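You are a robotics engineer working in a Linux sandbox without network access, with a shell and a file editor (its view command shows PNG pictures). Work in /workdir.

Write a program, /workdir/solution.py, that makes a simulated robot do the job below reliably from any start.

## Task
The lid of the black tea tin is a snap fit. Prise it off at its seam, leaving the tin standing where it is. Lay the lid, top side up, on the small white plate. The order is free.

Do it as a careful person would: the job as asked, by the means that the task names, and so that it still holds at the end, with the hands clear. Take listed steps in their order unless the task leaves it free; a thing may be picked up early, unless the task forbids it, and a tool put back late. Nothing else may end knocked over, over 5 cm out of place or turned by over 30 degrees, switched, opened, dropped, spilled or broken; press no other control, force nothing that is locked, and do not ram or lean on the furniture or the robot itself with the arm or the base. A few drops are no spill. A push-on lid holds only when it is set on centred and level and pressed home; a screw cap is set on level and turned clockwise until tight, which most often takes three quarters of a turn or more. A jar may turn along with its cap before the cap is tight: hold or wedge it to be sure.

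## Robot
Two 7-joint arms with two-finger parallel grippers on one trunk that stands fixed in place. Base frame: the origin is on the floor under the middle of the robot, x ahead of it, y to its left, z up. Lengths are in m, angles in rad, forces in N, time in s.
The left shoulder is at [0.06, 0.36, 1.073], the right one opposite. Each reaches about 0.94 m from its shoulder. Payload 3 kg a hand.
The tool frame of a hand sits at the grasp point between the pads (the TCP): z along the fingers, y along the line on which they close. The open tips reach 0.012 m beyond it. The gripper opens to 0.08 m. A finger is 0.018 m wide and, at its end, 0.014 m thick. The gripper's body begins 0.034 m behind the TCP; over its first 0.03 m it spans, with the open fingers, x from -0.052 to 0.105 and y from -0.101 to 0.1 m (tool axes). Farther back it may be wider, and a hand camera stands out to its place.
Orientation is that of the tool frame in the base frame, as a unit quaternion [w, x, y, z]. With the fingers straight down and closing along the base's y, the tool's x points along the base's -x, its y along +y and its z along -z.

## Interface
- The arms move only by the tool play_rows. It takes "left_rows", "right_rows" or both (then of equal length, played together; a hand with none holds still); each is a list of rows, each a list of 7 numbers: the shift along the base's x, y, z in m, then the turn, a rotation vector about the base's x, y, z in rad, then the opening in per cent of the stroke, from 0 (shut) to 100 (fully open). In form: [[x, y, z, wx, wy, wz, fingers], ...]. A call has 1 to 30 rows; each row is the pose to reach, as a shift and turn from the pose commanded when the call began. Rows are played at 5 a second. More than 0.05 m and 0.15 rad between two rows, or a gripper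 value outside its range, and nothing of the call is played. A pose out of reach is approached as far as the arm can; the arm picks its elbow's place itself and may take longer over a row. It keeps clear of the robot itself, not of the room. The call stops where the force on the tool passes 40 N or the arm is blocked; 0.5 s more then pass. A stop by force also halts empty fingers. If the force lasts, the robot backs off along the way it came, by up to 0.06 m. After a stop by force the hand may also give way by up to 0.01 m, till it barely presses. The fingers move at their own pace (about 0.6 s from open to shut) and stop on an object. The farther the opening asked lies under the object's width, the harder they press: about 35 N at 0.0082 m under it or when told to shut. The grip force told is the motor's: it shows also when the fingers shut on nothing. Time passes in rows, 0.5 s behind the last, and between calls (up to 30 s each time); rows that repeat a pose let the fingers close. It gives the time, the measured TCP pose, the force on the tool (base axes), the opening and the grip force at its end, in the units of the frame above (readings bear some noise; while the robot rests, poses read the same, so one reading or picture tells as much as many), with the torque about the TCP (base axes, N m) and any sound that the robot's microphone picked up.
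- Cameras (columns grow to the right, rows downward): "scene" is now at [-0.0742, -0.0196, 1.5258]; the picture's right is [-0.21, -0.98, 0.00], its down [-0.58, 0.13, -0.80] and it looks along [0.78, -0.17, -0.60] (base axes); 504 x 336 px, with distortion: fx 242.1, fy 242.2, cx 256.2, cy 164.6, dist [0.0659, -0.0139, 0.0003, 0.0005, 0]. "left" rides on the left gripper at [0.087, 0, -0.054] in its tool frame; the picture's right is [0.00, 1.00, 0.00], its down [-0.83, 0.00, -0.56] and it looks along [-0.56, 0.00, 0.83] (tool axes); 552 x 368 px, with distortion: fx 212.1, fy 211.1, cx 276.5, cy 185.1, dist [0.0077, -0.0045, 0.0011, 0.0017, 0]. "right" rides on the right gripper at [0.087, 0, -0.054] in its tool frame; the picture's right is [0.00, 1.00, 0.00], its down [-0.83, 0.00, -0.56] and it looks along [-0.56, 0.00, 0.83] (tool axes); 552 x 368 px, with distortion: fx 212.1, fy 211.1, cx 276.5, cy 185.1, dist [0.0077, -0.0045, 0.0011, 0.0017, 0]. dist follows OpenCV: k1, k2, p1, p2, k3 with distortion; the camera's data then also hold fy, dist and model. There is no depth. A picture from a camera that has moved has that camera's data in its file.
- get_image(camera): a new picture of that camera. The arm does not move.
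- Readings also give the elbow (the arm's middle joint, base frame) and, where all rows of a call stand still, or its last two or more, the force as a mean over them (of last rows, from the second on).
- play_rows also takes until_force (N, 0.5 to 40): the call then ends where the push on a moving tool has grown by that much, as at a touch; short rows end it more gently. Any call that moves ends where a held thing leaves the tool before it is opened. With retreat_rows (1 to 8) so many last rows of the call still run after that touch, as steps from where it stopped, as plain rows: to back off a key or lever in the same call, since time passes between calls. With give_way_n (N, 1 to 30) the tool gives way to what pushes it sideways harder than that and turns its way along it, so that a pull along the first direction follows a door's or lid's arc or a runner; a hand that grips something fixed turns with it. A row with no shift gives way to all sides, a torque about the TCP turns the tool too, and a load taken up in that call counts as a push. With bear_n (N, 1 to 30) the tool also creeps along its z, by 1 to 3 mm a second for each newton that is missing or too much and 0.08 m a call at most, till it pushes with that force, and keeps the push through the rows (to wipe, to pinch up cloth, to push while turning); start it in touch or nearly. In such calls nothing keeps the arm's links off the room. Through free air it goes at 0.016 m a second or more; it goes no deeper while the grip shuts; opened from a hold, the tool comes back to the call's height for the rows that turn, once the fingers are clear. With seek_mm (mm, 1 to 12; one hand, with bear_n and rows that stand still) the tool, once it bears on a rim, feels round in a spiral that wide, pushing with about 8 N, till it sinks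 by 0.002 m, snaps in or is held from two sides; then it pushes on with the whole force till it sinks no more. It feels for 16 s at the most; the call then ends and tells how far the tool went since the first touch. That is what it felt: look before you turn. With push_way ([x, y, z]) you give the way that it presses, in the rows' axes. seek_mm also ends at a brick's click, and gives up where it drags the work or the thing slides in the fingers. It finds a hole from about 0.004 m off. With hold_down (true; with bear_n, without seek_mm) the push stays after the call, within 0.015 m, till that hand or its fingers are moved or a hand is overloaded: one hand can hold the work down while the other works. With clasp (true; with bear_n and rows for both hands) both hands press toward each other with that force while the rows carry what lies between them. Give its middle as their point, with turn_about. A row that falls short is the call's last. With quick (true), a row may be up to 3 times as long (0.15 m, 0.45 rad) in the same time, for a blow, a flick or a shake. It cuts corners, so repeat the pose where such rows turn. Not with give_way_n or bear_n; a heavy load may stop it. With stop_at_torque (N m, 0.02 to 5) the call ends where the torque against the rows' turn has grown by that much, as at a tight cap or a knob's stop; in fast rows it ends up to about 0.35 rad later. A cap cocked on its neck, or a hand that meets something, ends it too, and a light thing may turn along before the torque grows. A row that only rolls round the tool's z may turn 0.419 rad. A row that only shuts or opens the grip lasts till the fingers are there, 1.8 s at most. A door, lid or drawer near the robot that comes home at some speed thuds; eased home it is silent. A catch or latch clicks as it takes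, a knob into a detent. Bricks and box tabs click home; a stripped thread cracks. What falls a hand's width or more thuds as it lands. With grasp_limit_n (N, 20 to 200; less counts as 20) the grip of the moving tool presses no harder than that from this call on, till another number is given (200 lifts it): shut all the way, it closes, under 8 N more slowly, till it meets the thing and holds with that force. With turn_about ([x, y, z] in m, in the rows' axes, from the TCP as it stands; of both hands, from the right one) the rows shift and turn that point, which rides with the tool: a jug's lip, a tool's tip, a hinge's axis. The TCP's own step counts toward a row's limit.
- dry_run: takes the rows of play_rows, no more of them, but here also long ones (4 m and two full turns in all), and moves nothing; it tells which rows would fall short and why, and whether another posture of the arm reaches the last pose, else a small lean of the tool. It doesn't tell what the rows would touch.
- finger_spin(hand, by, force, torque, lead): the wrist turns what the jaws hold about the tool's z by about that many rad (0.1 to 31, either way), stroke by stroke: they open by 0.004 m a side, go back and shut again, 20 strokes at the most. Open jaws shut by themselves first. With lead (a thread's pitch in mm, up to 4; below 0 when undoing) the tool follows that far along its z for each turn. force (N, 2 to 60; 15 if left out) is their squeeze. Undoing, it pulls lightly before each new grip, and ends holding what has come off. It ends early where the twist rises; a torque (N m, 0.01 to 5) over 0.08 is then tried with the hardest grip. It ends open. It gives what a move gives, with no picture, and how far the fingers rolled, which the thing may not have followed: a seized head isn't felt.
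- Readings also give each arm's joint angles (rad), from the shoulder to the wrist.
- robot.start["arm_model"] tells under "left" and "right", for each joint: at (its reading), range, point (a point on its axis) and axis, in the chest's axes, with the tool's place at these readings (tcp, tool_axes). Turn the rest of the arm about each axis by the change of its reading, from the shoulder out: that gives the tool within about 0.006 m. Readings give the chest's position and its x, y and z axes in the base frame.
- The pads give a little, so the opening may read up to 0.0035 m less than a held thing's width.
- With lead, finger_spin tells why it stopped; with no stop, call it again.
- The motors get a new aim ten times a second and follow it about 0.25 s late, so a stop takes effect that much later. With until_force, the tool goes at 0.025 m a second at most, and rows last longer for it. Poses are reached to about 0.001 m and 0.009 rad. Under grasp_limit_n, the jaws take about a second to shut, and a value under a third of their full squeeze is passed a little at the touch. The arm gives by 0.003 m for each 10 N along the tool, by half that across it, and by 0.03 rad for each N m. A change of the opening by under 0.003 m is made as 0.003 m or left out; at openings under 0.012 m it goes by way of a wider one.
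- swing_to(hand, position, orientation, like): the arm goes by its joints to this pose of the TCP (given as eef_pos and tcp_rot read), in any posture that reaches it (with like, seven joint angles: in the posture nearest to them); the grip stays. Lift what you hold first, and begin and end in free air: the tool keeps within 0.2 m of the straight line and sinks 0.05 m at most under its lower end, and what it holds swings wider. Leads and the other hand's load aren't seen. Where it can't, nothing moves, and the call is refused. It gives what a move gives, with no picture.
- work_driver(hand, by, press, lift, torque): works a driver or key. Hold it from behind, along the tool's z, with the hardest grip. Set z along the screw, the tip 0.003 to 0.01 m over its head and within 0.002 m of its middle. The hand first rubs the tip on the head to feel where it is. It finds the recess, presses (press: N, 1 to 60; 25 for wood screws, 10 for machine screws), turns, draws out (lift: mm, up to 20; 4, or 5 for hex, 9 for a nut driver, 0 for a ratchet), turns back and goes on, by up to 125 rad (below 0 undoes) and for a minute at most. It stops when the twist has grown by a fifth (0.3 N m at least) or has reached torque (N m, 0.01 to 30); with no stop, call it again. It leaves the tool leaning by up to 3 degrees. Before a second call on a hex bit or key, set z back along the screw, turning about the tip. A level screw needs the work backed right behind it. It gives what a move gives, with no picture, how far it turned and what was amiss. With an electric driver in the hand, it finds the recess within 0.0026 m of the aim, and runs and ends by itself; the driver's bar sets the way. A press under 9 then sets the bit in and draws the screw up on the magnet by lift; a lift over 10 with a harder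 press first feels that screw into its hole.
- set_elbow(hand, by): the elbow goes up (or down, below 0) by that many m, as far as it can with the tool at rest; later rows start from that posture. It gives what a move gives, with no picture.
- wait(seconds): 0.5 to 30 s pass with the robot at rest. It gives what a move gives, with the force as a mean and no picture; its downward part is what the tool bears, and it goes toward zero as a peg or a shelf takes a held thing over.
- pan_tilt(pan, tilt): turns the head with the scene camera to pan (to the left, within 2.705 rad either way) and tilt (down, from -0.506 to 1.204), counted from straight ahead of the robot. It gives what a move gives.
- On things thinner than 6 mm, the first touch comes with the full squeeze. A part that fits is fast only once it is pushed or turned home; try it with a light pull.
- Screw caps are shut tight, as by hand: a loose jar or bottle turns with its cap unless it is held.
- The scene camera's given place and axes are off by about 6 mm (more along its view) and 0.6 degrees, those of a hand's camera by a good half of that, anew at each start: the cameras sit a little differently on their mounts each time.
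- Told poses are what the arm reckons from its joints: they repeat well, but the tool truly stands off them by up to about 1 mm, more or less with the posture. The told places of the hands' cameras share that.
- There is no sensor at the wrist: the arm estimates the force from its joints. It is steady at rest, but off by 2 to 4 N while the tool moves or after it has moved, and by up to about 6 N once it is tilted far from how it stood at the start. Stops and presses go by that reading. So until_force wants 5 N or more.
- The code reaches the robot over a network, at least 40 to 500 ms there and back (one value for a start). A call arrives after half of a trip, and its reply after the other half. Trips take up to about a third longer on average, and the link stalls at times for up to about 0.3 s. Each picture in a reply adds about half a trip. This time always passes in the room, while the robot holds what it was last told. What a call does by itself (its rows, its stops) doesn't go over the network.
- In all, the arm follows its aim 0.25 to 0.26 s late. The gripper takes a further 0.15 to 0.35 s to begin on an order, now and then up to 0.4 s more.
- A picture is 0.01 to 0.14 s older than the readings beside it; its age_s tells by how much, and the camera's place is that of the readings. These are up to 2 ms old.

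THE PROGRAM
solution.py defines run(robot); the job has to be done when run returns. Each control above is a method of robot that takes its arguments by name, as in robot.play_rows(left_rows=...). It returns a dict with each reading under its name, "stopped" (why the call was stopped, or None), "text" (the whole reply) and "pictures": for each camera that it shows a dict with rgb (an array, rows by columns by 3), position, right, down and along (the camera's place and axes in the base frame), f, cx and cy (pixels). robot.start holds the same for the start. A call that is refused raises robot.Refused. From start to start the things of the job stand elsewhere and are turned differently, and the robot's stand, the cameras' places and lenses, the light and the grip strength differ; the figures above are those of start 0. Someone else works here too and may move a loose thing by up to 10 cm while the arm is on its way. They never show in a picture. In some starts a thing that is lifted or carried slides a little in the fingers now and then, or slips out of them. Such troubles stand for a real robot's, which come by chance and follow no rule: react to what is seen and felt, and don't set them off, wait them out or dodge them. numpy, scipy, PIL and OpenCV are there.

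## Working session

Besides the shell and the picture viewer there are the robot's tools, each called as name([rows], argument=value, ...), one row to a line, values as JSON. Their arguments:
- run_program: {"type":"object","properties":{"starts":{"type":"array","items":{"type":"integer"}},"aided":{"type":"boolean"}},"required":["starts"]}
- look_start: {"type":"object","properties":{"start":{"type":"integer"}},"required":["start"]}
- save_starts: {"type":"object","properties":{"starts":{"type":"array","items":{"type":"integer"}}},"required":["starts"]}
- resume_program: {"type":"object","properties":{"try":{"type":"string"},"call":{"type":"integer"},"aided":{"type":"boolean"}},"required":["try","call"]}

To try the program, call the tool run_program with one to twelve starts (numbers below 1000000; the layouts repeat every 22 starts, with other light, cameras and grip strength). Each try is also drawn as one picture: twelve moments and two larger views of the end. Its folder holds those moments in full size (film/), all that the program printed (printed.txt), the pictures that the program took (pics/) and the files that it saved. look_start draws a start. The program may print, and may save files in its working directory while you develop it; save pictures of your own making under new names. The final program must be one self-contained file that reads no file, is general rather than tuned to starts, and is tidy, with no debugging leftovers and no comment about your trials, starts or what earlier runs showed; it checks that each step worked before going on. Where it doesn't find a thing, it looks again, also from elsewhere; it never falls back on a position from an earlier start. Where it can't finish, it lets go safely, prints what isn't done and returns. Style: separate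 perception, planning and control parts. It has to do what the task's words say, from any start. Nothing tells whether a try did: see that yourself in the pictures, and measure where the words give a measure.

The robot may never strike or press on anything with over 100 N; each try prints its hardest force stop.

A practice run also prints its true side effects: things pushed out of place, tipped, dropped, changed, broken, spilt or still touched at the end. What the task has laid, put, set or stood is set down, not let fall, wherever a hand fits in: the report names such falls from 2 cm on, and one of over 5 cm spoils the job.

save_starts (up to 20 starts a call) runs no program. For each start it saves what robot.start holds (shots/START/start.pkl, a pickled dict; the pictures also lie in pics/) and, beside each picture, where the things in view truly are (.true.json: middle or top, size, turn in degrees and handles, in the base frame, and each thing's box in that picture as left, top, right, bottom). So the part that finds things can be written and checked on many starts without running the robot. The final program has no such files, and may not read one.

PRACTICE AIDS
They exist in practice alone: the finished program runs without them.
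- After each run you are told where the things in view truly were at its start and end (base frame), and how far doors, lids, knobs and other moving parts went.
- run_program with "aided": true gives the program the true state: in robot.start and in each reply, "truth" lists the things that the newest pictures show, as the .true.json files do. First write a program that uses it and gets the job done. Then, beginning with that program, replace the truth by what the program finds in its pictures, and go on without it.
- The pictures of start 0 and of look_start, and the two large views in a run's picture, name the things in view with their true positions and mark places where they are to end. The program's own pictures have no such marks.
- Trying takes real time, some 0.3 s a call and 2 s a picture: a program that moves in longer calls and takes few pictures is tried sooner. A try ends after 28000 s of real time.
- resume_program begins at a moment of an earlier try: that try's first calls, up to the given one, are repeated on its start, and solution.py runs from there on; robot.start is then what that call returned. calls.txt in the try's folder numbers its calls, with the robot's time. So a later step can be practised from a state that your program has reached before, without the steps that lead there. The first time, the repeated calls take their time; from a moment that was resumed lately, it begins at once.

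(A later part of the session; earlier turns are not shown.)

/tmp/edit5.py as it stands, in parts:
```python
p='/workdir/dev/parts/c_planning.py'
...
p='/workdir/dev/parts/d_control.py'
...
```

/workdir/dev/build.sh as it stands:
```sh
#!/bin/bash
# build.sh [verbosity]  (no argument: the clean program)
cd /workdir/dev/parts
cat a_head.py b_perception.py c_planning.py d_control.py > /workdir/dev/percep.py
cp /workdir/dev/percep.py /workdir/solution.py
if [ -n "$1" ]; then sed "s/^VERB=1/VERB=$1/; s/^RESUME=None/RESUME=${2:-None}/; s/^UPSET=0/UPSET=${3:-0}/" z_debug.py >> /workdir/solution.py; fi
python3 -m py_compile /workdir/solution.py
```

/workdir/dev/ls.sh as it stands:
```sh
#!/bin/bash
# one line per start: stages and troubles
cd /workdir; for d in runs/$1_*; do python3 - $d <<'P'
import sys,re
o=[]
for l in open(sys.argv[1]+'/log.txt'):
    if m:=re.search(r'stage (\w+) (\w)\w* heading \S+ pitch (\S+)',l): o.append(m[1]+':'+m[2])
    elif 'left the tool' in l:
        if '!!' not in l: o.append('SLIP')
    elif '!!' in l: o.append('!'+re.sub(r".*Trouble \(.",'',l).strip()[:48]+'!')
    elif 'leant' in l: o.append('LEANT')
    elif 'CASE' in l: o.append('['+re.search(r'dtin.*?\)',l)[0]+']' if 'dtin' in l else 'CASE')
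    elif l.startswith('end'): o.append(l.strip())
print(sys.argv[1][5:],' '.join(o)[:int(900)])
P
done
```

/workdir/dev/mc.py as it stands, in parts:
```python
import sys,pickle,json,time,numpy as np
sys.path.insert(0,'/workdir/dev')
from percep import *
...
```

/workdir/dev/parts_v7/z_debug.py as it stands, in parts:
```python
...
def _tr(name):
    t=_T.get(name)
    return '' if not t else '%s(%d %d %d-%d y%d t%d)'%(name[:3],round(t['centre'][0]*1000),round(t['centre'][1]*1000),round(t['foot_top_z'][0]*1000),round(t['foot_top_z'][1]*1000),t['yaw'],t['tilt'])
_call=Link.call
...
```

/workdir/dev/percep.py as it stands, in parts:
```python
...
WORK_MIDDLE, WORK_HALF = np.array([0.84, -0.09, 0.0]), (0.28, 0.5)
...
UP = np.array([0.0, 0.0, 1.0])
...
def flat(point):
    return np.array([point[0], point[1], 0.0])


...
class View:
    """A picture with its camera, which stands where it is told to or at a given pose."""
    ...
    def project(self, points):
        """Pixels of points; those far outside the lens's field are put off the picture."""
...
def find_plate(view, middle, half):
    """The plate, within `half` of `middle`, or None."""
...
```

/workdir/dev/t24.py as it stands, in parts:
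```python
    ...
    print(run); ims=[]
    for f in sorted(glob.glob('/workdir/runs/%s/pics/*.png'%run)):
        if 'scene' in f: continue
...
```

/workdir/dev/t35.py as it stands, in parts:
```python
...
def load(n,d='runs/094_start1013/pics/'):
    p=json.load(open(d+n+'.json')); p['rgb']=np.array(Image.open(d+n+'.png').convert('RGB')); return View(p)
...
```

```bash
cd /workdir; dev/ls.sh 102 | cut -c1-330; grep -E "stage|touch|followed|!!|CASE|PLATE|find lid camz 1.2" runs/102_start294/log.txt | cut -c1-170 | sed -n 3,45p
```

```text
102_start286 prise:l carry:r SLIP [dtin 126 lid(681 -175 890-908 y-77 t0)] !released',)! feel:r carry:l end lid(725 13 896-914 y-62 t0) tea(652 -298 890-1003 y-155 t0)
102_start287 prise:l carry:l [dtin 181 lid(798 136 890-940 y171 t24)] !released',)! nudge:l nudge:l feel:l slide:l carry:l end lid(812 238 896-914 y171 t0) tea(742 -35 890-1003 y178 t0)
102_start288 prise:l carry:r [dtin 178 lid(702 27 896-922 y2 t175)] !released',)! nudge:r feel:l carry:r flip:r feel:r carry:r end lid(721 54 896-914 y-148 t0) tea(712 -149 890-1003 y-57 t0)
102_start289 prise:l carry:l [dtin 272 lid(912 181 896-930 y-2 t11)] !released',)! nudge:l feel:l carry:l end lid(915 238 896-914 y-8 t0) tea(738 -21 890-1003 y19 t0)
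102_start290 prise:l carry:l [dtin 179 lid(716 37 890-908 y53 t0)] !released',)! feel:l carry:l end lid(822 271 896-914 y84 t0) tea(644 -127 890-1003 y33 t0)
102_start291 prise:r carry:l SLIP [dtin 113 lid(798 -32 890-908 y-30 t180)] !released',)! feel:l slide:l slide:l slide:l flip:l feel:l carry:l SLIP nudge:l feel:l carry:l end lid(787 241 896-914 y118 t0) tea(727 -117 890-1003 y135 t0)
102_start292 prise:l carry:l [dtin 265 lid(712 183 896-934 y11 t14)] !released',)! nudge:l nudge:l feel:l carry:l end lid(684 252 896-914 y-10 t0) tea(810 -63 890-1003 y23 t0)
102_start293 prise:r carry:r [dtin 107 lid(728 -190 890-908 y177 t0)] !released',)! feel:l carry:l SLIP nudge:l feel:l carry:l end lid(675 65 896-914 y-168 t0) tea(748 -296 890-1003 y162 t0)
102_start294 prise:r carry:l [dtin 205 lid(894 19 890-929 y-113 t16)] !released',)! feel:l slide:l carry:l !the lid is no longer where it was seen',)! !no hand reaches the lid where it lies',)! !no hand reaches the lid where it lies',)! !no hand reaches the lid where it lies',)! !no hand reaches the lid where it lies',)! !no han
102_start296 prise:r carry:l [dtin 300 lid(914 256 894-937 y60 t165)] !released',)! nudge:l nudge:l nudge:l feel:l carry:l flip:r feel:l carry:l end lid(849 278 896-914 y-6 t0) tea(827 -31 890-1003 y54 t0)
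102_start297 prise:r carry:l [dtin 134 lid(698 4 890-908 y169 t0)] !released',)! feel:r carry:l end lid(687 186 896-914 y164 t0) tea(723 -128 890-1003 y149 t0)
102_start300 prise:r carry:l [dtin 182 lid(728 100 888-938 y-114 t16)] !released',)! nudge:l feel:l slide:l carry:l end lid(695 212 896-914 y-103 t0) tea(786 -75 890-1003 y-131 t0)
#8 stage prise right heading 56 pitch -0 side_up top t17 lid(817 -173 988-1006 y-123 t0)
  #10 v2 find lid camz 1.29: err -0.6 -0.0 yaw -0.1
  #38 v7 find lid camz 1.27: err -3.1 2.6 yaw -0.1
#38 stage carry left heading -35 pitch 38 side_up top t66 lid(816 -172 989-1007 y-125 t0)
CASE j 19 30 dtin 205 lid(894 19 890-929 y-113 t16) tea(816 -172 890-1003 y-123 t0)
  #59 !! Trouble ('released',)
  #67 v12 find lid camz 1.27: err 14.1 0.3 yaw -13.7
#67 stage feel left heading -22 pitch 46 side_up None t121 lid(894 19 890-929 y-113 t16)
  #72 PLATE play_rows sid(944 137 885-921 y-71 t4) lid(894 18 890-927 y-113 t13)
  #72 touch True tipz 0.9215 F [ 0.6 -0.7  5.1] lid(894 18 890-927 y-113 t13)
  #73 PLATE play_rows sid(944 137 890-910 y-71 t0) lid(894 20 890-929 y-113 t16)
  #81 v14 find lid camz 1.27: none
  #87 v15 find lid camz 1.27: err 7.4 -2.9 yaw -6.3
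#87 stage slide left heading -22 pitch 46 side_up top t167 lid(894 20 890-929 y-113 t16)
  #92 touch True tipz 0.9227 F [ 1.5 -1.9  1. ] lid(895 20 890-929 y-113 t16)
  #93 PLATE play_rows sid(950 131 890-910 y-86 t0) lid(863 36 890-929 y-131 t15)
  #93 followed z0.9362 o0.0 F [4.2 0.3 2.7] lid(863 36 890-929 y-131 t15) sid(950 131 890-910 y-86 t0) sw0.02 q6 0.15
  #102 v17 find lid camz 1.27: none
  #108 v18 find lid camz 1.27: none
  #110 v19 find lid camz 1.27: none
  #112 v20 find lid camz 1.27: none
  #118 v21 find lid camz 1.27: none
  #122 v22 find lid camz 1.27: none
  #125 v23 find lid camz 1.27: none
  #130 v24 find lid camz 1.27: none
  #136 v25 find lid camz 1.27: none
  #140 v26 find lid camz 1.27: none
  #142 v27 find lid camz 1.27: err -114.8 3.8 yaw -14.6
#142 stage carry left heading 34 pitch 38 side_up top t283 lid(862 37 890-929 y-131 t15)
  #144 !! Trouble ('the lid is no longer where it was seen',)
  #151 v30 find lid camz 1.27: none
  #153 v31 find lid camz 1.27: none
  #158 v32 find lid camz 1.27: err 9.5 -2.7 yaw -6.8
  #158 !! Trouble ('no hand reaches the lid where it lies',)
  #165 v34 find lid camz 1.27: none
  #167 v35 find lid camz 1.27: none
  #172 v36 find lid camz 1.27: err 8.6 -1.9 yaw -10.6
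  #172 !! Trouble ('no hand reaches the lid where it lies',)
  #179 v38 find lid camz 1.27: none
  #181 v39 find lid camz 1.27: none
  #186 v40 find lid camz 1.27: err 10.1 -3.1 yaw -7.5
  #186 !! Trouble ('no hand reaches the lid where it lies',)
  #193 v42 find lid camz 1.27: none
```

```bash
cd /workdir && cp -r dev/parts dev/parts_v8 && dev/build.sh && wc -l solution.py && grep -nE "truth|_log|pickle|open\(" solution.py; md5sum solution.py
```

```text
1474 solution.py
e41bb308ed47594e9431da37efc0fa16  solution.py
```

run_program(starts=[1024,1025,1026,1027,1028,1029,1030,1031,1032,1033,1034])

```text
start 1024: the program ran to its end; ended at 131 s after 73 calls; force stops 0; side effects: none; picture: runs/103_start1024/film.png
truly, at the start (base frame, m): tea tin middle [0.677, -0.078, 0.946], turned 36.0 degrees; lid middle [0.677, -0.078, 0.997], turned 36.0 degrees; side plate middle [0.948, 0.119, 0.9], turned -134.0 degrees
truly, at the end (base frame, m): tea tin middle [0.678, -0.078, 0.946], turned 36.0 degrees; lid middle [0.945, 0.118, 0.905], turned -15.0 degrees; side plate middle [0.948, 0.119, 0.9], turned -134.0 degrees
truly, parts that move: pot cabinet drawer slides from 0 (shut) to 390 (open) mm: 0 at the start, 0 to 0 on the way, 0 at the end

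start 1025: the program ran to its end; ended at 132 s after 70 calls; force stops 0; side effects: none; picture: runs/103_start1025/film.png
truly, at the start (base frame, m): tea tin middle [0.835, -0.183, 0.946], turned 73.0 degrees; lid middle [0.835, -0.183, 0.997], turned 73.0 degrees; side plate middle [0.803, 0.12, 0.9], turned 21.0 degrees
truly, at the end (base frame, m): tea tin middle [0.835, -0.183, 0.946], turned 73.0 degrees; lid middle [0.803, 0.119, 0.905], turned 123.0 degrees; side plate middle [0.803, 0.12, 0.9], turned 21.0 degrees
truly, parts that move: pot cabinet drawer slides from 0 (shut) to 390 (open) mm: 0 at the start, 0 to 0 on the way, 0 at the end; gas range oven dial turns from 0 (shut) to 260 (open) degrees: 0 at the start, 0 to 0 on the way, 0 at the end

start 1026: the program ran to its end; ended at 126 s after 69 calls; force stops 0; side effects: none; picture: runs/103_start1026/film.png
truly, at the start (base frame, m): tea tin middle [0.785, -0.074, 0.946], turned -132.0 degrees; lid middle [0.785, -0.074, 0.997], turned -132.0 degrees; side plate middle [0.697, 0.211, 0.9], turned 125.0 degrees; gas range oven dial middle [0.555, 0.398, 0.803], turned to 0.0 degrees (shut 0.0, open 260.0); table spoon middle [0.802, -0.321, 0.895], turned -90.0 degrees
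truly, at the end (base frame, m): tea tin middle [0.786, -0.074, 0.946], turned -131.0 degrees; lid middle [0.69, 0.21, 0.905], turned -103.0 degrees; side plate middle [0.697, 0.211, 0.9], turned 125.0 degrees
truly, parts that move: gas range oven dial turns from 0 (shut) to 260 (open) degrees: 0 at the start, 0 to 0 on the way, 0 at the end; pot cabinet drawer slides from 0 (shut) to 390 (open) mm: 0 at the start, 0 to 0 on the way, 0 at the end; gas range front right knob turns from 0 (shut) to 160 (open) degrees: 0 at the start, 0 to 0 on the way, 0 at the end

start 1027: the program ran to its end; ended at 240 s after 105 calls; force stops 0; side effects: none; picture: runs/103_start1027/film.png
truly, at the start (base frame, m): tea tin middle [0.804, -0.251, 0.946], turned 137.0 degrees; lid middle [0.804, -0.251, 0.997], turned 137.0 degrees; side plate middle [0.932, 0.117, 0.9], turned -53.0 degrees
truly, at the end (base frame, m): tea tin middle [0.805, -0.251, 0.946], turned 136.0 degrees; lid middle [0.931, 0.118, 0.905], turned 164.0 degrees; side plate middle [0.932, 0.117, 0.9], turned -53.0 degrees
truly, parts that move: pot cabinet drawer slides from 0 (shut) to 390 (open) mm: 0 at the start, 0 to 0 on the way, 0 at the end

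start 1028: the program ran to its end; ended at 200 s after 112 calls; force stops 0; side effects: none; picture: runs/103_start1028/film.png
truly, at the start (base frame, m): tea tin middle [0.961, -0.273, 0.946], turned -53.0 degrees; lid middle [0.961, -0.273, 0.997], turned -53.0 degrees; side plate middle [0.845, 0.181, 0.9], turned 107.0 degrees; table spoon middle [0.802, -0.418, 0.895], turned -90.0 degrees
truly, at the end (base frame, m): tea tin middle [0.961, -0.274, 0.946], turned -53.0 degrees; lid middle [0.844, 0.182, 0.905], turned -13.0 degrees; side plate middle [0.845, 0.181, 0.9], turned 107.0 degrees
truly, parts that move: pot cabinet drawer slides from 0 (shut) to 390 (open) mm: 0 at the start, 0 to 0 on the way, 0 at the end

start 1029: the program ran to its end; ended at 952 s after 317 calls; force stops 0; side effects: none; picture: runs/103_start1029/film.png
truly, at the start (base frame, m): tea tin middle [0.624, -0.212, 0.946], turned 108.0 degrees; lid middle [0.624, -0.212, 0.997], turned 108.0 degrees; side plate middle [0.832, -0.054, 0.9], turned -32.0 degrees; table spoon middle [0.802, -0.51, 0.895], turned -90.0 degrees
truly, at the end (base frame, m): tea tin middle [0.623, -0.211, 0.946], turned 108.0 degrees; lid middle [0.832, -0.053, 0.905], turned 112.0 degrees; side plate middle [0.832, -0.054, 0.9], turned -32.0 degrees
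truly, parts that move: pot cabinet drawer slides from 0 (shut) to 390 (open) mm: 0 at the start, 0 to 0 on the way, 0 at the end

start 1030: the program ran to its end; ended at 142 s after 75 calls; force stops 0; side effects: none; picture: runs/103_start1030/film.png
truly, at the start (base frame, m): tea tin middle [0.79, -0.119, 0.946], turned -3.0 degrees; lid middle [0.79, -0.119, 0.997], turned -3.0 degrees; side plate middle [0.898, 0.292, 0.9], turned -146.0 degrees
truly, at the end (base frame, m): tea tin middle [0.789, -0.119, 0.946], turned -2.0 degrees; lid middle [0.894, 0.291, 0.905], turned -4.0 degrees; side plate middle [0.898, 0.292, 0.9], turned -145.0 degrees
truly, parts that move: pot cabinet drawer slides from 0 (shut) to 390 (open) mm: 0 at the start, 0 to 0 on the way, 0 at the end; gas range oven dial turns from 0 (shut) to 260 (open) degrees: 0 at the start, 0 to 0 on the way, 0 at the end

start 1031: the program ran to its end; ended at 588 s after 273 calls; force stops 0; side effects: none; picture: runs/103_start1031/film.png
truly, at the start (base frame, m): tea tin middle [0.66, -0.231, 0.946], turned 140.0 degrees; lid middle [0.66, -0.231, 0.997], turned 140.0 degrees; side plate middle [0.808, 0.137, 0.9], turned -113.0 degrees; table spoon middle [0.698, -0.352, 0.895], turned -90.0 degrees
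truly, at the end (base frame, m): tea tin middle [0.66, -0.232, 0.946], turned 140.0 degrees; lid middle [0.81, 0.138, 0.905], turned -17.0 degrees; side plate middle [0.808, 0.137, 0.9], turned -113.0 degrees
truly, parts that move: pot cabinet drawer slides from 0 (shut) to 390 (open) mm: 0 at the start, 0 to 0 on the way, 0 at the end; gas range oven dial turns from 0 (shut) to 260 (open) degrees: 0 at the start, 0 to 0 on the way, 0 at the end

start 1032: the program ran to its end; ended at 176 s after 102 calls; force stops 0; side effects: none; picture: runs/103_start1032/film.png
truly, at the start (base frame, m): tea tin middle [0.805, -0.29, 0.946], turned 20.0 degrees; lid middle [0.805, -0.29, 0.997], turned 20.0 degrees; side plate middle [0.937, 0.215, 0.9], turned 50.0 degrees; table spoon middle [0.802, -0.405, 0.895], turned -90.0 degrees
truly, at the end (base frame, m): tea tin middle [0.805, -0.29, 0.946], turned 20.0 degrees; lid middle [0.939, 0.213, 0.905], turned -9.0 degrees; side plate middle [0.937, 0.215, 0.9], turned 50.0 degrees
truly, parts that move: pot cabinet drawer slides from 0 (shut) to 390 (open) mm: 0 at the start, 0 to 0 on the way, 0 at the end

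start 1033: the program ran to its end; ended at 124 s after 67 calls; force stops 0; side effects: none; picture: runs/103_start1033/film.png
truly, at the start (base frame, m): tea tin middle [0.752, -0.17, 0.946], turned 172.0 degrees; lid middle [0.752, -0.17, 0.997], turned 172.0 degrees; side plate middle [0.954, -0.128, 0.9], turned -139.0 degrees
truly, at the end (base frame, m): tea tin middle [0.752, -0.17, 0.946], turned 171.0 degrees; lid middle [0.924, -0.135, 0.908], turned -166.0 degrees; side plate middle [0.954, -0.128, 0.9], turned -139.0 degrees
truly, parts that move: pot cabinet drawer slides from 0 (shut) to 390 (open) mm: 0 at the start, 0 to 0 on the way, 0 at the end

start 1034: the program ran to its end; ended at 128 s after 73 calls; force stops 0; side effects: none; picture: runs/103_start1034/film.png
truly, at the start (base frame, m): tea tin middle [0.652, -0.298, 0.946], turned -154.0 degrees; lid middle [0.652, -0.298, 0.997], turned -154.0 degrees; side plate middle [0.728, 0.013, 0.9], turned 58.0 degrees; table spoon middle [0.64, -0.402, 0.895], turned -90.0 degrees
truly, at the end (base frame, m): tea tin middle [0.652, -0.297, 0.946], turned -154.0 degrees; lid middle [0.729, 0.015, 0.905], turned -100.0 degrees; side plate middle [0.728, 0.013, 0.9], turned 58.0 degrees
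truly, parts that move: pot cabinet drawer slides from 0 (shut) to 390 (open) mm: 0 at the start, 0 to 0 on the way, 0 at the end; gas range oven dial turns from 0 (shut) to 260 (open) degrees: 0 at the start, 0 to 0 on the way, 0 at the end
```

View /workdir/runs/103_start1029/film.png

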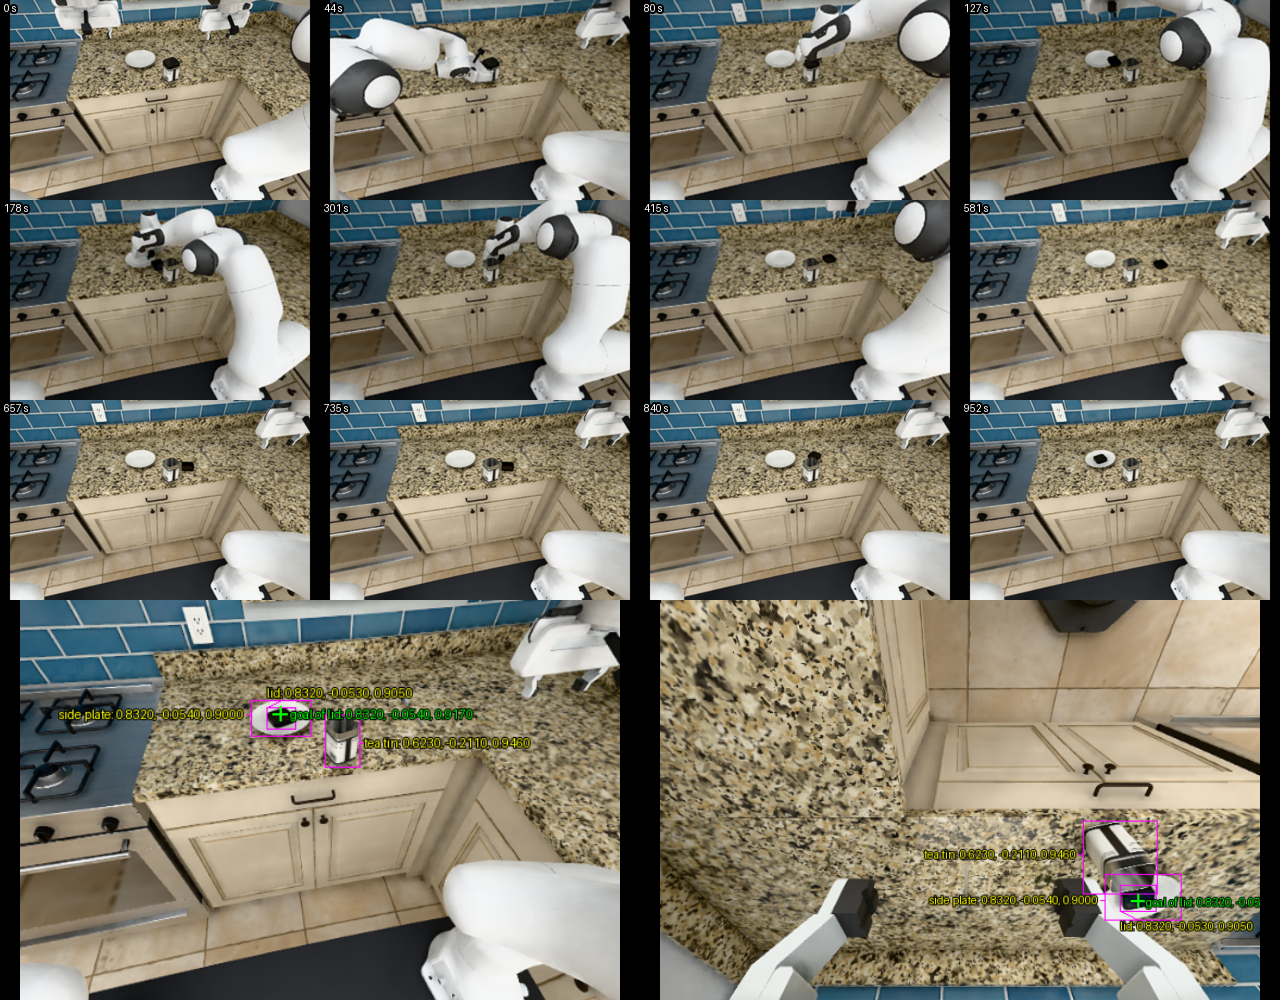

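View /workdir/runs/103_start1031/film.png

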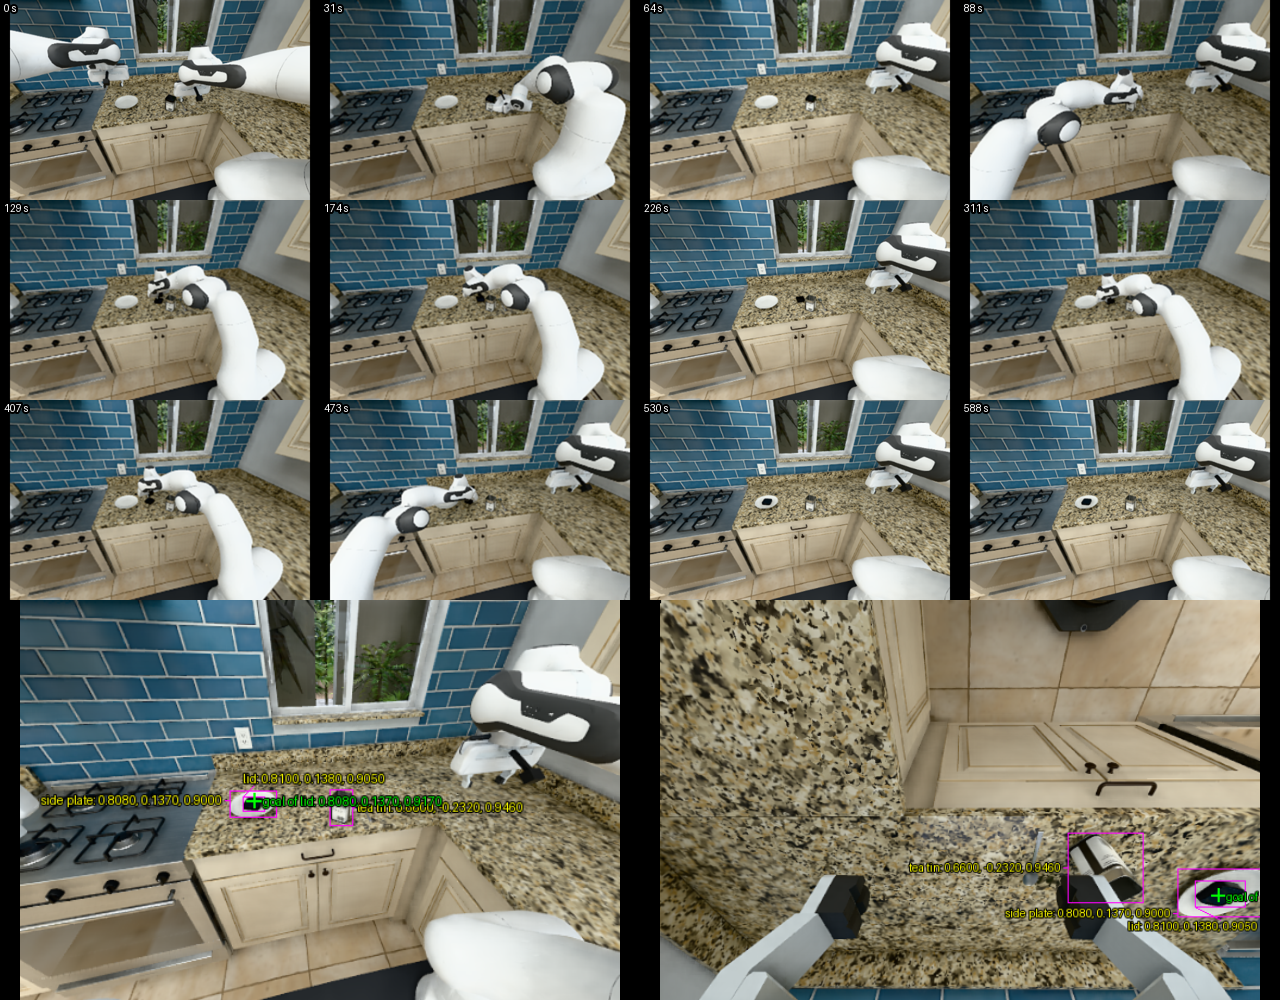

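```bash
cd /workdir && ls runs/103_start1029 runs/103_start1029/film; ls runs/103_start1029/pics | wc -l; head -5 runs/103_start1029/calls.txt; cat runs/103_start1029/printed.txt
```

```text
runs/103_start1029:
calls.txt
film
film.png
pics
printed.txt
solution.py

runs/103_start1029/film:
00_0s.png
01_44s.png
02_80s.png
03_127s.png
04_178s.png
05_301s.png
06_415s.png
07_581s.png
08_657s.png
09_735s.png
10_840s.png
11_952s.png
142
1 3.5 s play_rows
2 5.9 s play_rows
3 6.2 s get_image
4 10.3 s play_rows
5 10.6 s get_image
```

```bash
cd /workdir && ls runs/103_start1029/pics | tail -8; cat runs/103_start1029/pics/$(ls runs/103_start1029/pics | grep json | tail -1) | head -c 600; cat > dev/ends.py <<'E'
import sys,glob,json,numpy as np,cv2
sys.path.insert(0,'/workdir/dev')
from percep import *
tiles=[]
for d in sorted(sum((glob.glob(f'/workdir/runs/{r}_*') for r in sys.argv[2:]),[])):
    f=sorted((x for x in glob.glob(d+'/pics/*.png') if 'scene' not in x),key=lambda x:int(x.split('/')[-1].split('_')[0]))[-1]
    im=cv2.imread(f); p=json.load(open(f[:-4]+'.json')); p['rgb']=im[...,::-1]
    v=View(p); pl=find_plate(v,WORK_MIDDLE,WORK_HALF); u=v.project(flat(pl.centre)+.91*UP) if pl else np.array([276,184])
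    c=cv2.getRectSubPix(im,(76,76),tuple(map(float,u))); c=(255*(c/255.)**.55).astype(np.uint8)
    c=cv2.resize(c,(304,304),interpolation=cv2.INTER_CUBIC); cv2.putText(c,d[-4:],(4,18),0,.6,(0,0,255),2); tiles.append(c)
while len(tiles)%4: tiles.append(0*tiles[0])
cv2.imwrite(sys.argv[1],np.vstack([np.hstack(tiles[i:i+4]) for i in range(0,len(tiles),4)]))
E
python3 dev/ends.py /workdir/dev/ends103.png 103
```

```text
347_right.json
347_right.png
356_scene.json
356_scene.png
358_right.json
358_right.png
360_right.json
360_right.png
{"position": [0.5603, -0.0594, 1.2731], "right": [-0.0014, 1.0, 0.0012], "down": [0.8268, 0.0006, 0.5625], "along": [0.5625, 0.0018, -0.8268], "f": 212.1, "cx": 276.5, "cy": 185.1, "fy": 211.1, "dist": [0.0077, -0.0045, 0.0011, 0.0017, 0], "model": "radial", "age_s": 0.027}
```

View /workdir/dev/ends103.png

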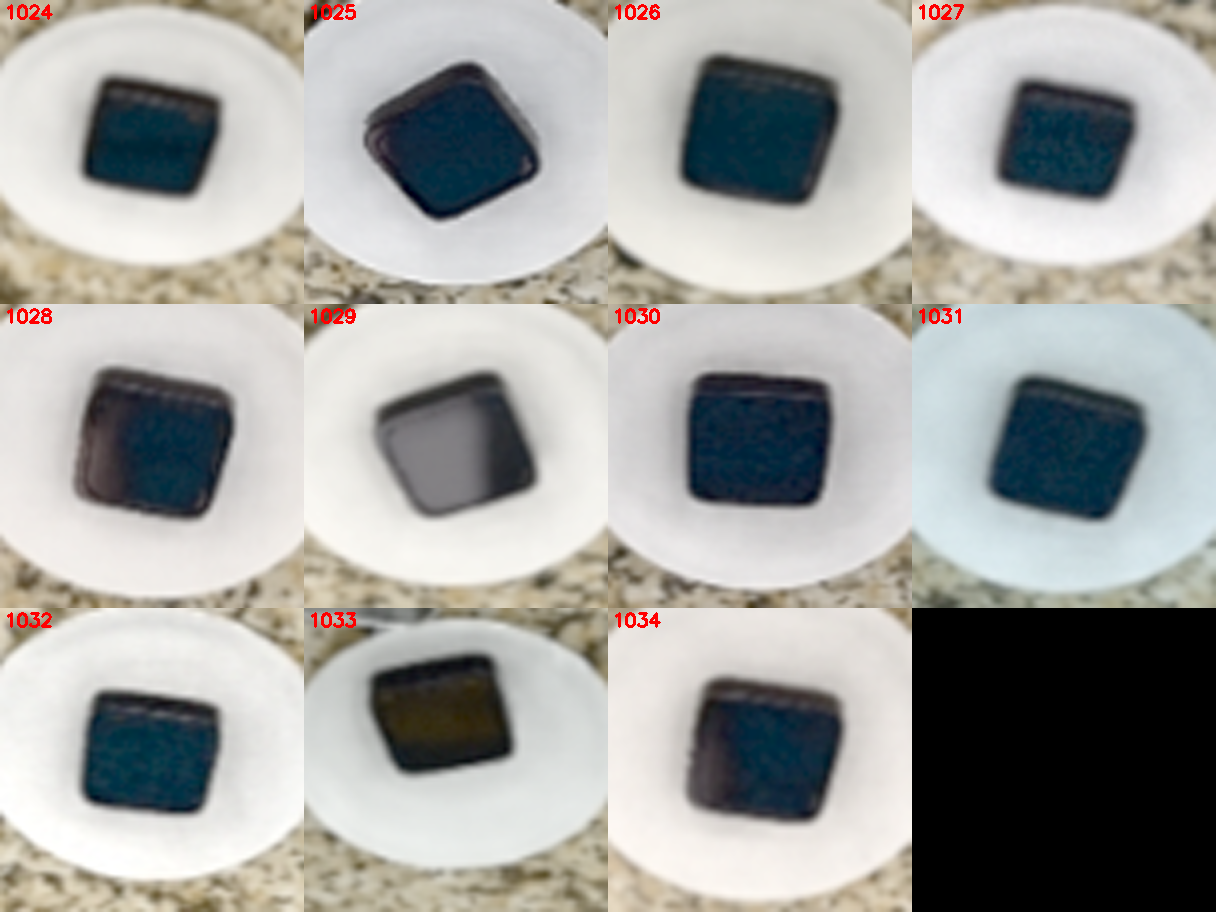

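run_program(starts=[1035,1036,1037,1038,1039,1040,1041,1042,1043,1044,1045])

```text
start 1035: the program ran to its end; ended at 130 s after 72 calls; force stops 0; side effects: none; picture: runs/104_start1035/film.png
truly, at the start (base frame, m): tea tin middle [0.742, -0.035, 0.946], turned 178.0 degrees; lid middle [0.742, -0.035, 0.997], turned 178.0 degrees; side plate middle [0.816, 0.237, 0.9], turned 109.0 degrees; table spoon middle [0.639, -0.302, 0.895], turned -90.0 degrees; pot cabinet drawer middle [0.762, -0.068, 0.762], slid to 0.0 (shut 0.0, open 0.39)
truly, at the end (base frame, m): tea tin middle [0.742, -0.035, 0.946], turned 178.0 degrees; lid middle [0.814, 0.236, 0.905], turned 171.0 degrees; side plate middle [0.816, 0.237, 0.9], turned 109.0 degrees
truly, parts that move: pot cabinet drawer slides from 0 (shut) to 390 (open) mm: 0 at the start, 0 to 0 on the way, 0 at the end; gas range oven dial turns from 0 (shut) to 260 (open) degrees: 0 at the start, 0 to 0 on the way, 0 at the end

start 1036: the program ran to its end; ended at 294 s after 128 calls; force stops 0; side effects: none; picture: runs/104_start1036/film.png
truly, at the start (base frame, m): tea tin middle [0.711, -0.149, 0.946], turned -57.0 degrees; lid middle [0.711, -0.149, 0.997], turned -57.0 degrees; side plate middle [0.719, 0.056, 0.9], turned -20.0 degrees; table spoon middle [0.736, -0.402, 0.895], turned -90.0 degrees
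truly, at the end (base frame, m): tea tin middle [0.711, -0.149, 0.946], turned -57.0 degrees; lid middle [0.716, 0.06, 0.905], turned -24.0 degrees; side plate middle [0.719, 0.056, 0.9], turned -20.0 degrees
truly, parts that move: pot cabinet drawer slides from 0 (shut) to 390 (open) mm: 0 at the start, 0 to 0 on the way, 0 at the end; gas range oven dial turns from 0 (shut) to 260 (open) degrees: 0 at the start, 0 to 0 on the way, 0 at the end

start 1037: the program ran to its end; ended at 128 s after 73 calls; force stops 0; side effects: none; picture: runs/104_start1037/film.png
truly, at the start (base frame, m): tea tin middle [0.737, -0.021, 0.946], turned 20.0 degrees; lid middle [0.737, -0.021, 0.997], turned 20.0 degrees; side plate middle [0.969, 0.244, 0.9], turned -52.0 degrees; table spoon middle [0.802, -0.226, 0.895], turned -90.0 degrees; gas range oven dial middle [0.555, 0.447, 0.803], turned to 0.0 degrees (shut 0.0, open 260.0); pot cabinet drawer middle [0.762, -0.118, 0.762], slid to 0.0 (shut 0.0, open 0.39)
truly, at the end (base frame, m): tea tin middle [0.737, -0.02, 0.946], turned 19.0 degrees; lid middle [0.968, 0.241, 0.905], turned -7.0 degrees; side plate middle [0.969, 0.244, 0.9], turned -52.0 degrees
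truly, parts that move: gas range oven dial turns from 0 (shut) to 260 (open) degrees: 0 at the start, 0 to 0 on the way, 0 at the end; pot cabinet drawer slides from 0 (shut) to 390 (open) mm: 0 at the start, 0 to 0 on the way, 0 at the end

start 1038: the program ran to its end; ended at 142 s after 74 calls; force stops 0; side effects: none; picture: runs/104_start1038/film.png
truly, at the start (base frame, m): tea tin middle [0.644, -0.127, 0.946], turned 33.0 degrees; lid middle [0.644, -0.127, 0.997], turned 33.0 degrees; side plate middle [0.823, 0.273, 0.9], turned 82.0 degrees; table spoon middle [0.802, -0.192, 0.895], turned -90.0 degrees; gas range oven dial middle [0.555, 0.447, 0.803], turned to 0.0 degrees (shut 0.0, open 260.0)
truly, at the end (base frame, m): tea tin middle [0.644, -0.128, 0.946], turned 33.0 degrees; lid middle [0.819, 0.273, 0.905], turned 84.0 degrees; side plate middle [0.823, 0.273, 0.9], turned 82.0 degrees
truly, parts that move: gas range oven dial turns from 0 (shut) to 260 (open) degrees: 0 at the start, 0 to 0 on the way, 0 at the end; pot cabinet drawer slides from 0 (shut) to 390 (open) mm: 0 at the start, 0 to 0 on the way, 0 at the end; gas range front right knob turns from 0 (shut) to 160 (open) degrees: 0 at the start, 0 to 0 on the way, 0 at the end

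start 1039: the program ran to its end; ended at 137 s after 74 calls; force stops 0; side effects: none; picture: runs/104_start1039/film.png
truly, at the start (base frame, m): tea tin middle [0.727, -0.117, 0.946], turned 135.0 degrees; lid middle [0.727, -0.117, 0.997], turned 135.0 degrees; side plate middle [0.789, 0.239, 0.9], turned -178.0 degrees; table spoon middle [0.706, -0.352, 0.895], turned -90.0 degrees; gas range oven dial middle [0.555, 0.447, 0.803], turned to 0.0 degrees (shut 0.0, open 260.0)
truly, at the end (base frame, m): tea tin middle [0.727, -0.117, 0.946], turned 135.0 degrees; lid middle [0.783, 0.238, 0.905], turned 170.0 degrees; side plate middle [0.789, 0.239, 0.9], turned -178.0 degrees
truly, parts that move: gas range oven dial turns from 0 (shut) to 260 (open) degrees: 0 at the start, 0 to 0 on the way, 0 at the end; pot cabinet drawer slides from 0 (shut) to 390 (open) mm: 0 at the start, 0 to 0 on the way, 0 at the end; gas range front right knob turns from 0 (shut) to 160 (open) degrees: 0 at the start, 0 to 0 on the way, 0 at the end

start 1040: the program ran to its end; ended at 125 s after 72 calls; force stops 0; side effects: none; picture: runs/104_start1040/film.png
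truly, at the start (base frame, m): tea tin middle [0.81, -0.063, 0.946], turned 23.0 degrees; lid middle [0.81, -0.063, 0.997], turned 23.0 degrees; side plate middle [0.688, 0.249, 0.9], turned 93.0 degrees; table spoon middle [0.802, -0.196, 0.895], turned -90.0 degrees
truly, at the end (base frame, m): tea tin middle [0.811, -0.063, 0.946], turned 22.0 degrees; lid middle [0.688, 0.246, 0.905], turned 6.0 degrees; side plate middle [0.688, 0.249, 0.9], turned 93.0 degrees
truly, parts that move: pot cabinet drawer slides from 0 (shut) to 390 (open) mm: 0 at the start, 0 to 0 on the way, 0 at the end; gas range oven dial turns from 0 (shut) to 260 (open) degrees: 0 at the start, 0 to 0 on the way, 0 at the end; gas range front right knob turns from 0 (shut) to 160 (open) degrees: 0 at the start, 0 to 0 on the way, 0 at the end

start 1041: the program ran to its end; ended at 125 s after 72 calls; force stops 0; side effects: none; picture: runs/104_start1041/film.png
truly, at the start (base frame, m): tea tin middle [0.748, -0.297, 0.946], turned 162.0 degrees; lid middle [0.748, -0.297, 0.997], turned 162.0 degrees; side plate middle [0.674, 0.063, 0.9], turned -134.0 degrees
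truly, at the end (base frame, m): tea tin middle [0.748, -0.296, 0.946], turned 161.0 degrees; lid middle [0.671, 0.062, 0.905], turned -145.0 degrees; side plate middle [0.674, 0.063, 0.9], turned -134.0 degrees
truly, parts that move: pot cabinet drawer slides from 0 (shut) to 390 (open) mm: 0 at the start, 0 to 0 on the way, 0 at the end; gas range oven dial turns from 0 (shut) to 260 (open) degrees: 0 at the start, 0 to 0 on the way, 0 at the end

start 1042: the program ran to its end; ended at 152 s after 68 calls; force stops 0; side effects: none; picture: runs/104_start1042/film.png
truly, at the start (base frame, m): tea tin middle [0.817, -0.173, 0.946], turned -123.0 degrees; lid middle [0.817, -0.173, 0.997], turned -123.0 degrees; side plate middle [0.944, 0.137, 0.9], turned -72.0 degrees; table spoon middle [0.802, -0.304, 0.895], turned -90.0 degrees
truly, at the end (base frame, m): tea tin middle [0.817, -0.174, 0.946], turned -122.0 degrees; lid middle [0.942, 0.139, 0.905], turned -104.0 degrees; side plate middle [0.944, 0.137, 0.9], turned -72.0 degrees
truly, parts that move: pot cabinet drawer slides from 0 (shut) to 390 (open) mm: 0 at the start, 0 to 0 on the way, 0 at the end

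start 1043: the program ran to its end; ended at 123 s after 69 calls; force stops 0; side effects: none; picture: runs/104_start1043/film.png
truly, at the start (base frame, m): tea tin middle [0.667, 0.093, 0.946], turned -136.0 degrees; lid middle [0.667, 0.093, 0.997], turned -136.0 degrees; side plate middle [0.954, 0.226, 0.9], turned -79.0 degrees; gas range oven dial middle [0.605, 0.498, 0.803], turned to 0.0 degrees (shut 0.0, open 260.0)
truly, at the end (base frame, m): tea tin middle [0.667, 0.093, 0.946], turned -136.0 degrees; lid middle [0.955, 0.225, 0.905], turned 171.0 degrees; side plate middle [0.954, 0.226, 0.9], turned -79.0 degrees
truly, parts that move: gas range oven dial turns from 0 (shut) to 260 (open) degrees: 0 at the start, 0 to 0 on the way, 0 at the end; pot cabinet drawer slides from 0 (shut) to 390 (open) mm: 0 at the start, 0 to 0 on the way, 0 at the end

start 1044: the program ran to its end; ended at 256 s after 118 calls; force stops 0; side effects: none; picture: runs/104_start1044/film.png
truly, at the start (base frame, m): tea tin middle [0.829, -0.031, 0.946], turned 54.0 degrees; lid middle [0.829, -0.031, 0.997], turned 54.0 degrees; side plate middle [0.842, 0.275, 0.9], turned 10.0 degrees; table spoon middle [0.802, -0.174, 0.895], turned -90.0 degrees; gas range oven dial middle [0.555, 0.447, 0.803], turned to 0.0 degrees (shut 0.0, open 260.0)
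truly, at the end (base frame, m): tea tin middle [0.832, -0.031, 0.946], turned 55.0 degrees; lid middle [0.836, 0.276, 0.905], turned 84.0 degrees; side plate middle [0.842, 0.275, 0.9], turned 10.0 degrees
truly, parts that move: gas range oven dial turns from 0 (shut) to 260 (open) degrees: 0 at the start, 0 to 0 on the way, 0 at the end; pot cabinet drawer slides from 0 (shut) to 390 (open) mm: 0 at the start, 0 to 0 on the way, 0 at the end; gas range front right knob turns from 0 (shut) to 160 (open) degrees: 0 at the start, 0 to 0 on the way, 0 at the end

start 1045: the program ran to its end; ended at 131 s after 71 calls; force stops 0; side effects: none; picture: runs/104_start1045/film.png
truly, at the start (base frame, m): tea tin middle [0.723, -0.128, 0.946], turned 149.0 degrees; lid middle [0.723, -0.128, 0.997], turned 149.0 degrees; side plate middle [0.689, 0.185, 0.9], turned -47.0 degrees
truly, at the end (base frame, m): tea tin middle [0.723, -0.128, 0.946], turned 150.0 degrees; lid middle [0.688, 0.181, 0.905], turned 165.0 degrees; side plate middle [0.689, 0.185, 0.9], turned -47.0 degrees
truly, parts that move: pot cabinet drawer slides from 0 (shut) to 390 (open) mm: 0 at the start, 0 to 0 on the way, 0 at the end; gas range oven dial turns from 0 (shut) to 260 (open) degrees: 0 at the start, 0 to 0 on the way, 0 at the end
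```

```bash
cd /workdir && python3 dev/ends.py /workdir/dev/ends104.png 104 && python3 - <<'E'
import sys,pickle,numpy as np,cv2
sys.path.insert(0,'/workdir/dev')
from percep import *
tiles=[]
for d in ('102_start288','102_start296'):
    for nm,p,pos,ax,free,a,t,r in pickle.load(open(f'runs/{d}/views.pkl','rb')):
        if nm=='lid' and t and t['tilt']>176 and abs(t['foot_top_z'][0]-.896)<.002 and pos[2]>1.25:
            u=View(p).project(np.array(t['centre'])); c=cv2.getRectSubPix(np.ascontiguousarray(p['rgb'][...,::-1]).astype(np.uint8),(76,76),tuple(map(float,u)))
            c=cv2.resize((255*(c/255.)**.55).astype(np.uint8),(304,304),interpolation=cv2.INTER_CUBIC); cv2.putText(c,'known upturned',(4,18),0,.6,(0,0,255),2); tiles.append(c); break
im=cv2.imread('dev/ends104.png'); row=np.hstack(tiles+[0*tiles[0]]*(4-len(tiles))); cv2.imwrite('dev/ends104b.png',np.vstack([im,row]))
E
```

```text
(no output)
```

View /workdir/dev/ends104b.png

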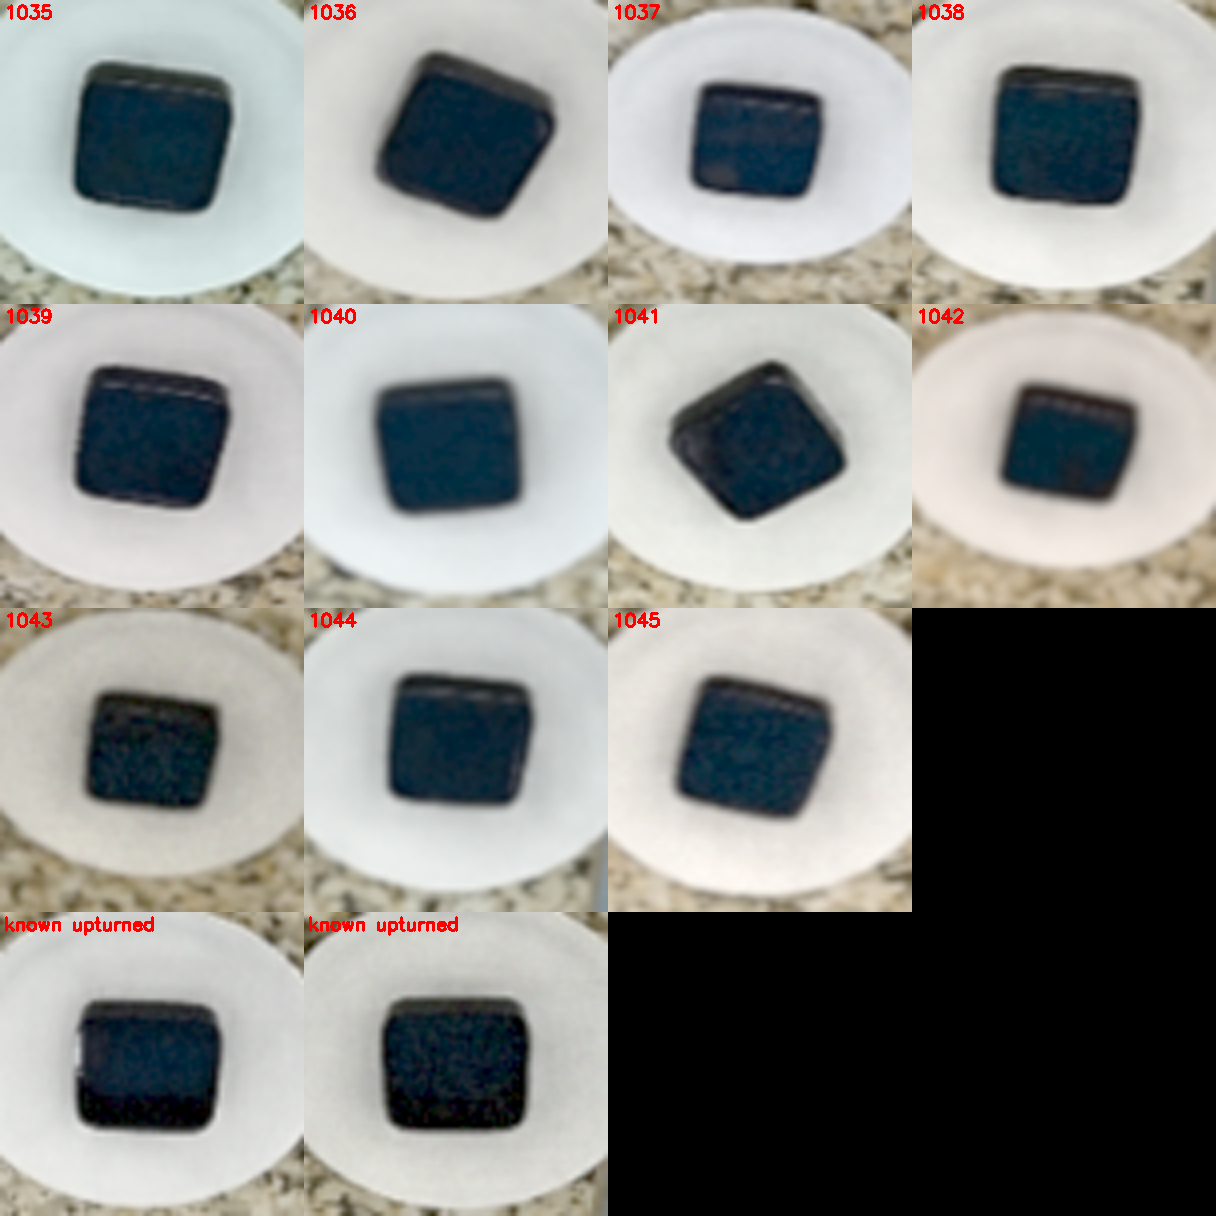

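```bash
cd /workdir && python3 - <<'E'
import glob,cv2,numpy as np
rows=[]
for d in ('103_start1027','103_start1028','103_start1032','104_start1036','104_start1044'):
    fs=sorted(glob.glob(f'runs/{d}/pics/*scene.png'),key=lambda x:int(x.split('/')[-1].split('_')[0]))
    import sys,json; sys.path.insert(0,'dev')
    from percep import *
    t=[]
    for f in fs[:7]:
        im=cv2.imread(f); p=json.load(open(f[:-4]+'.json')); p['rgb']=im
        u=View(p).project(np.array([.8,0.,.92])); c=cv2.resize(cv2.getRectSubPix(im,(190,100),tuple(map(float,u))),(266,140),interpolation=cv2.INTER_CUBIC)
        cv2.putText(c,d[-4:]+' '+f.split('/')[-1][:3],(4,14),0,.5,(0,0,255),2); t.append(c)
    rows.append(np.hstack((t+[0*t[0]]*7)[:6])); print(d,len(fs))
cv2.imwrite('dev/mid.png',np.vstack(rows))
E
md5sum solution.py runs/104_start1045/solution.py; cat runs/10[34]_*/printed.txt | wc -c
```

```text
103_start1027 5
103_start1028 5
103_start1032 5
104_start1036 7
104_start1044 6
e41bb308ed47594e9431da37efc0fa16  solution.py
e41bb308ed47594e9431da37efc0fa16  runs/104_start1045/solution.py
0
```

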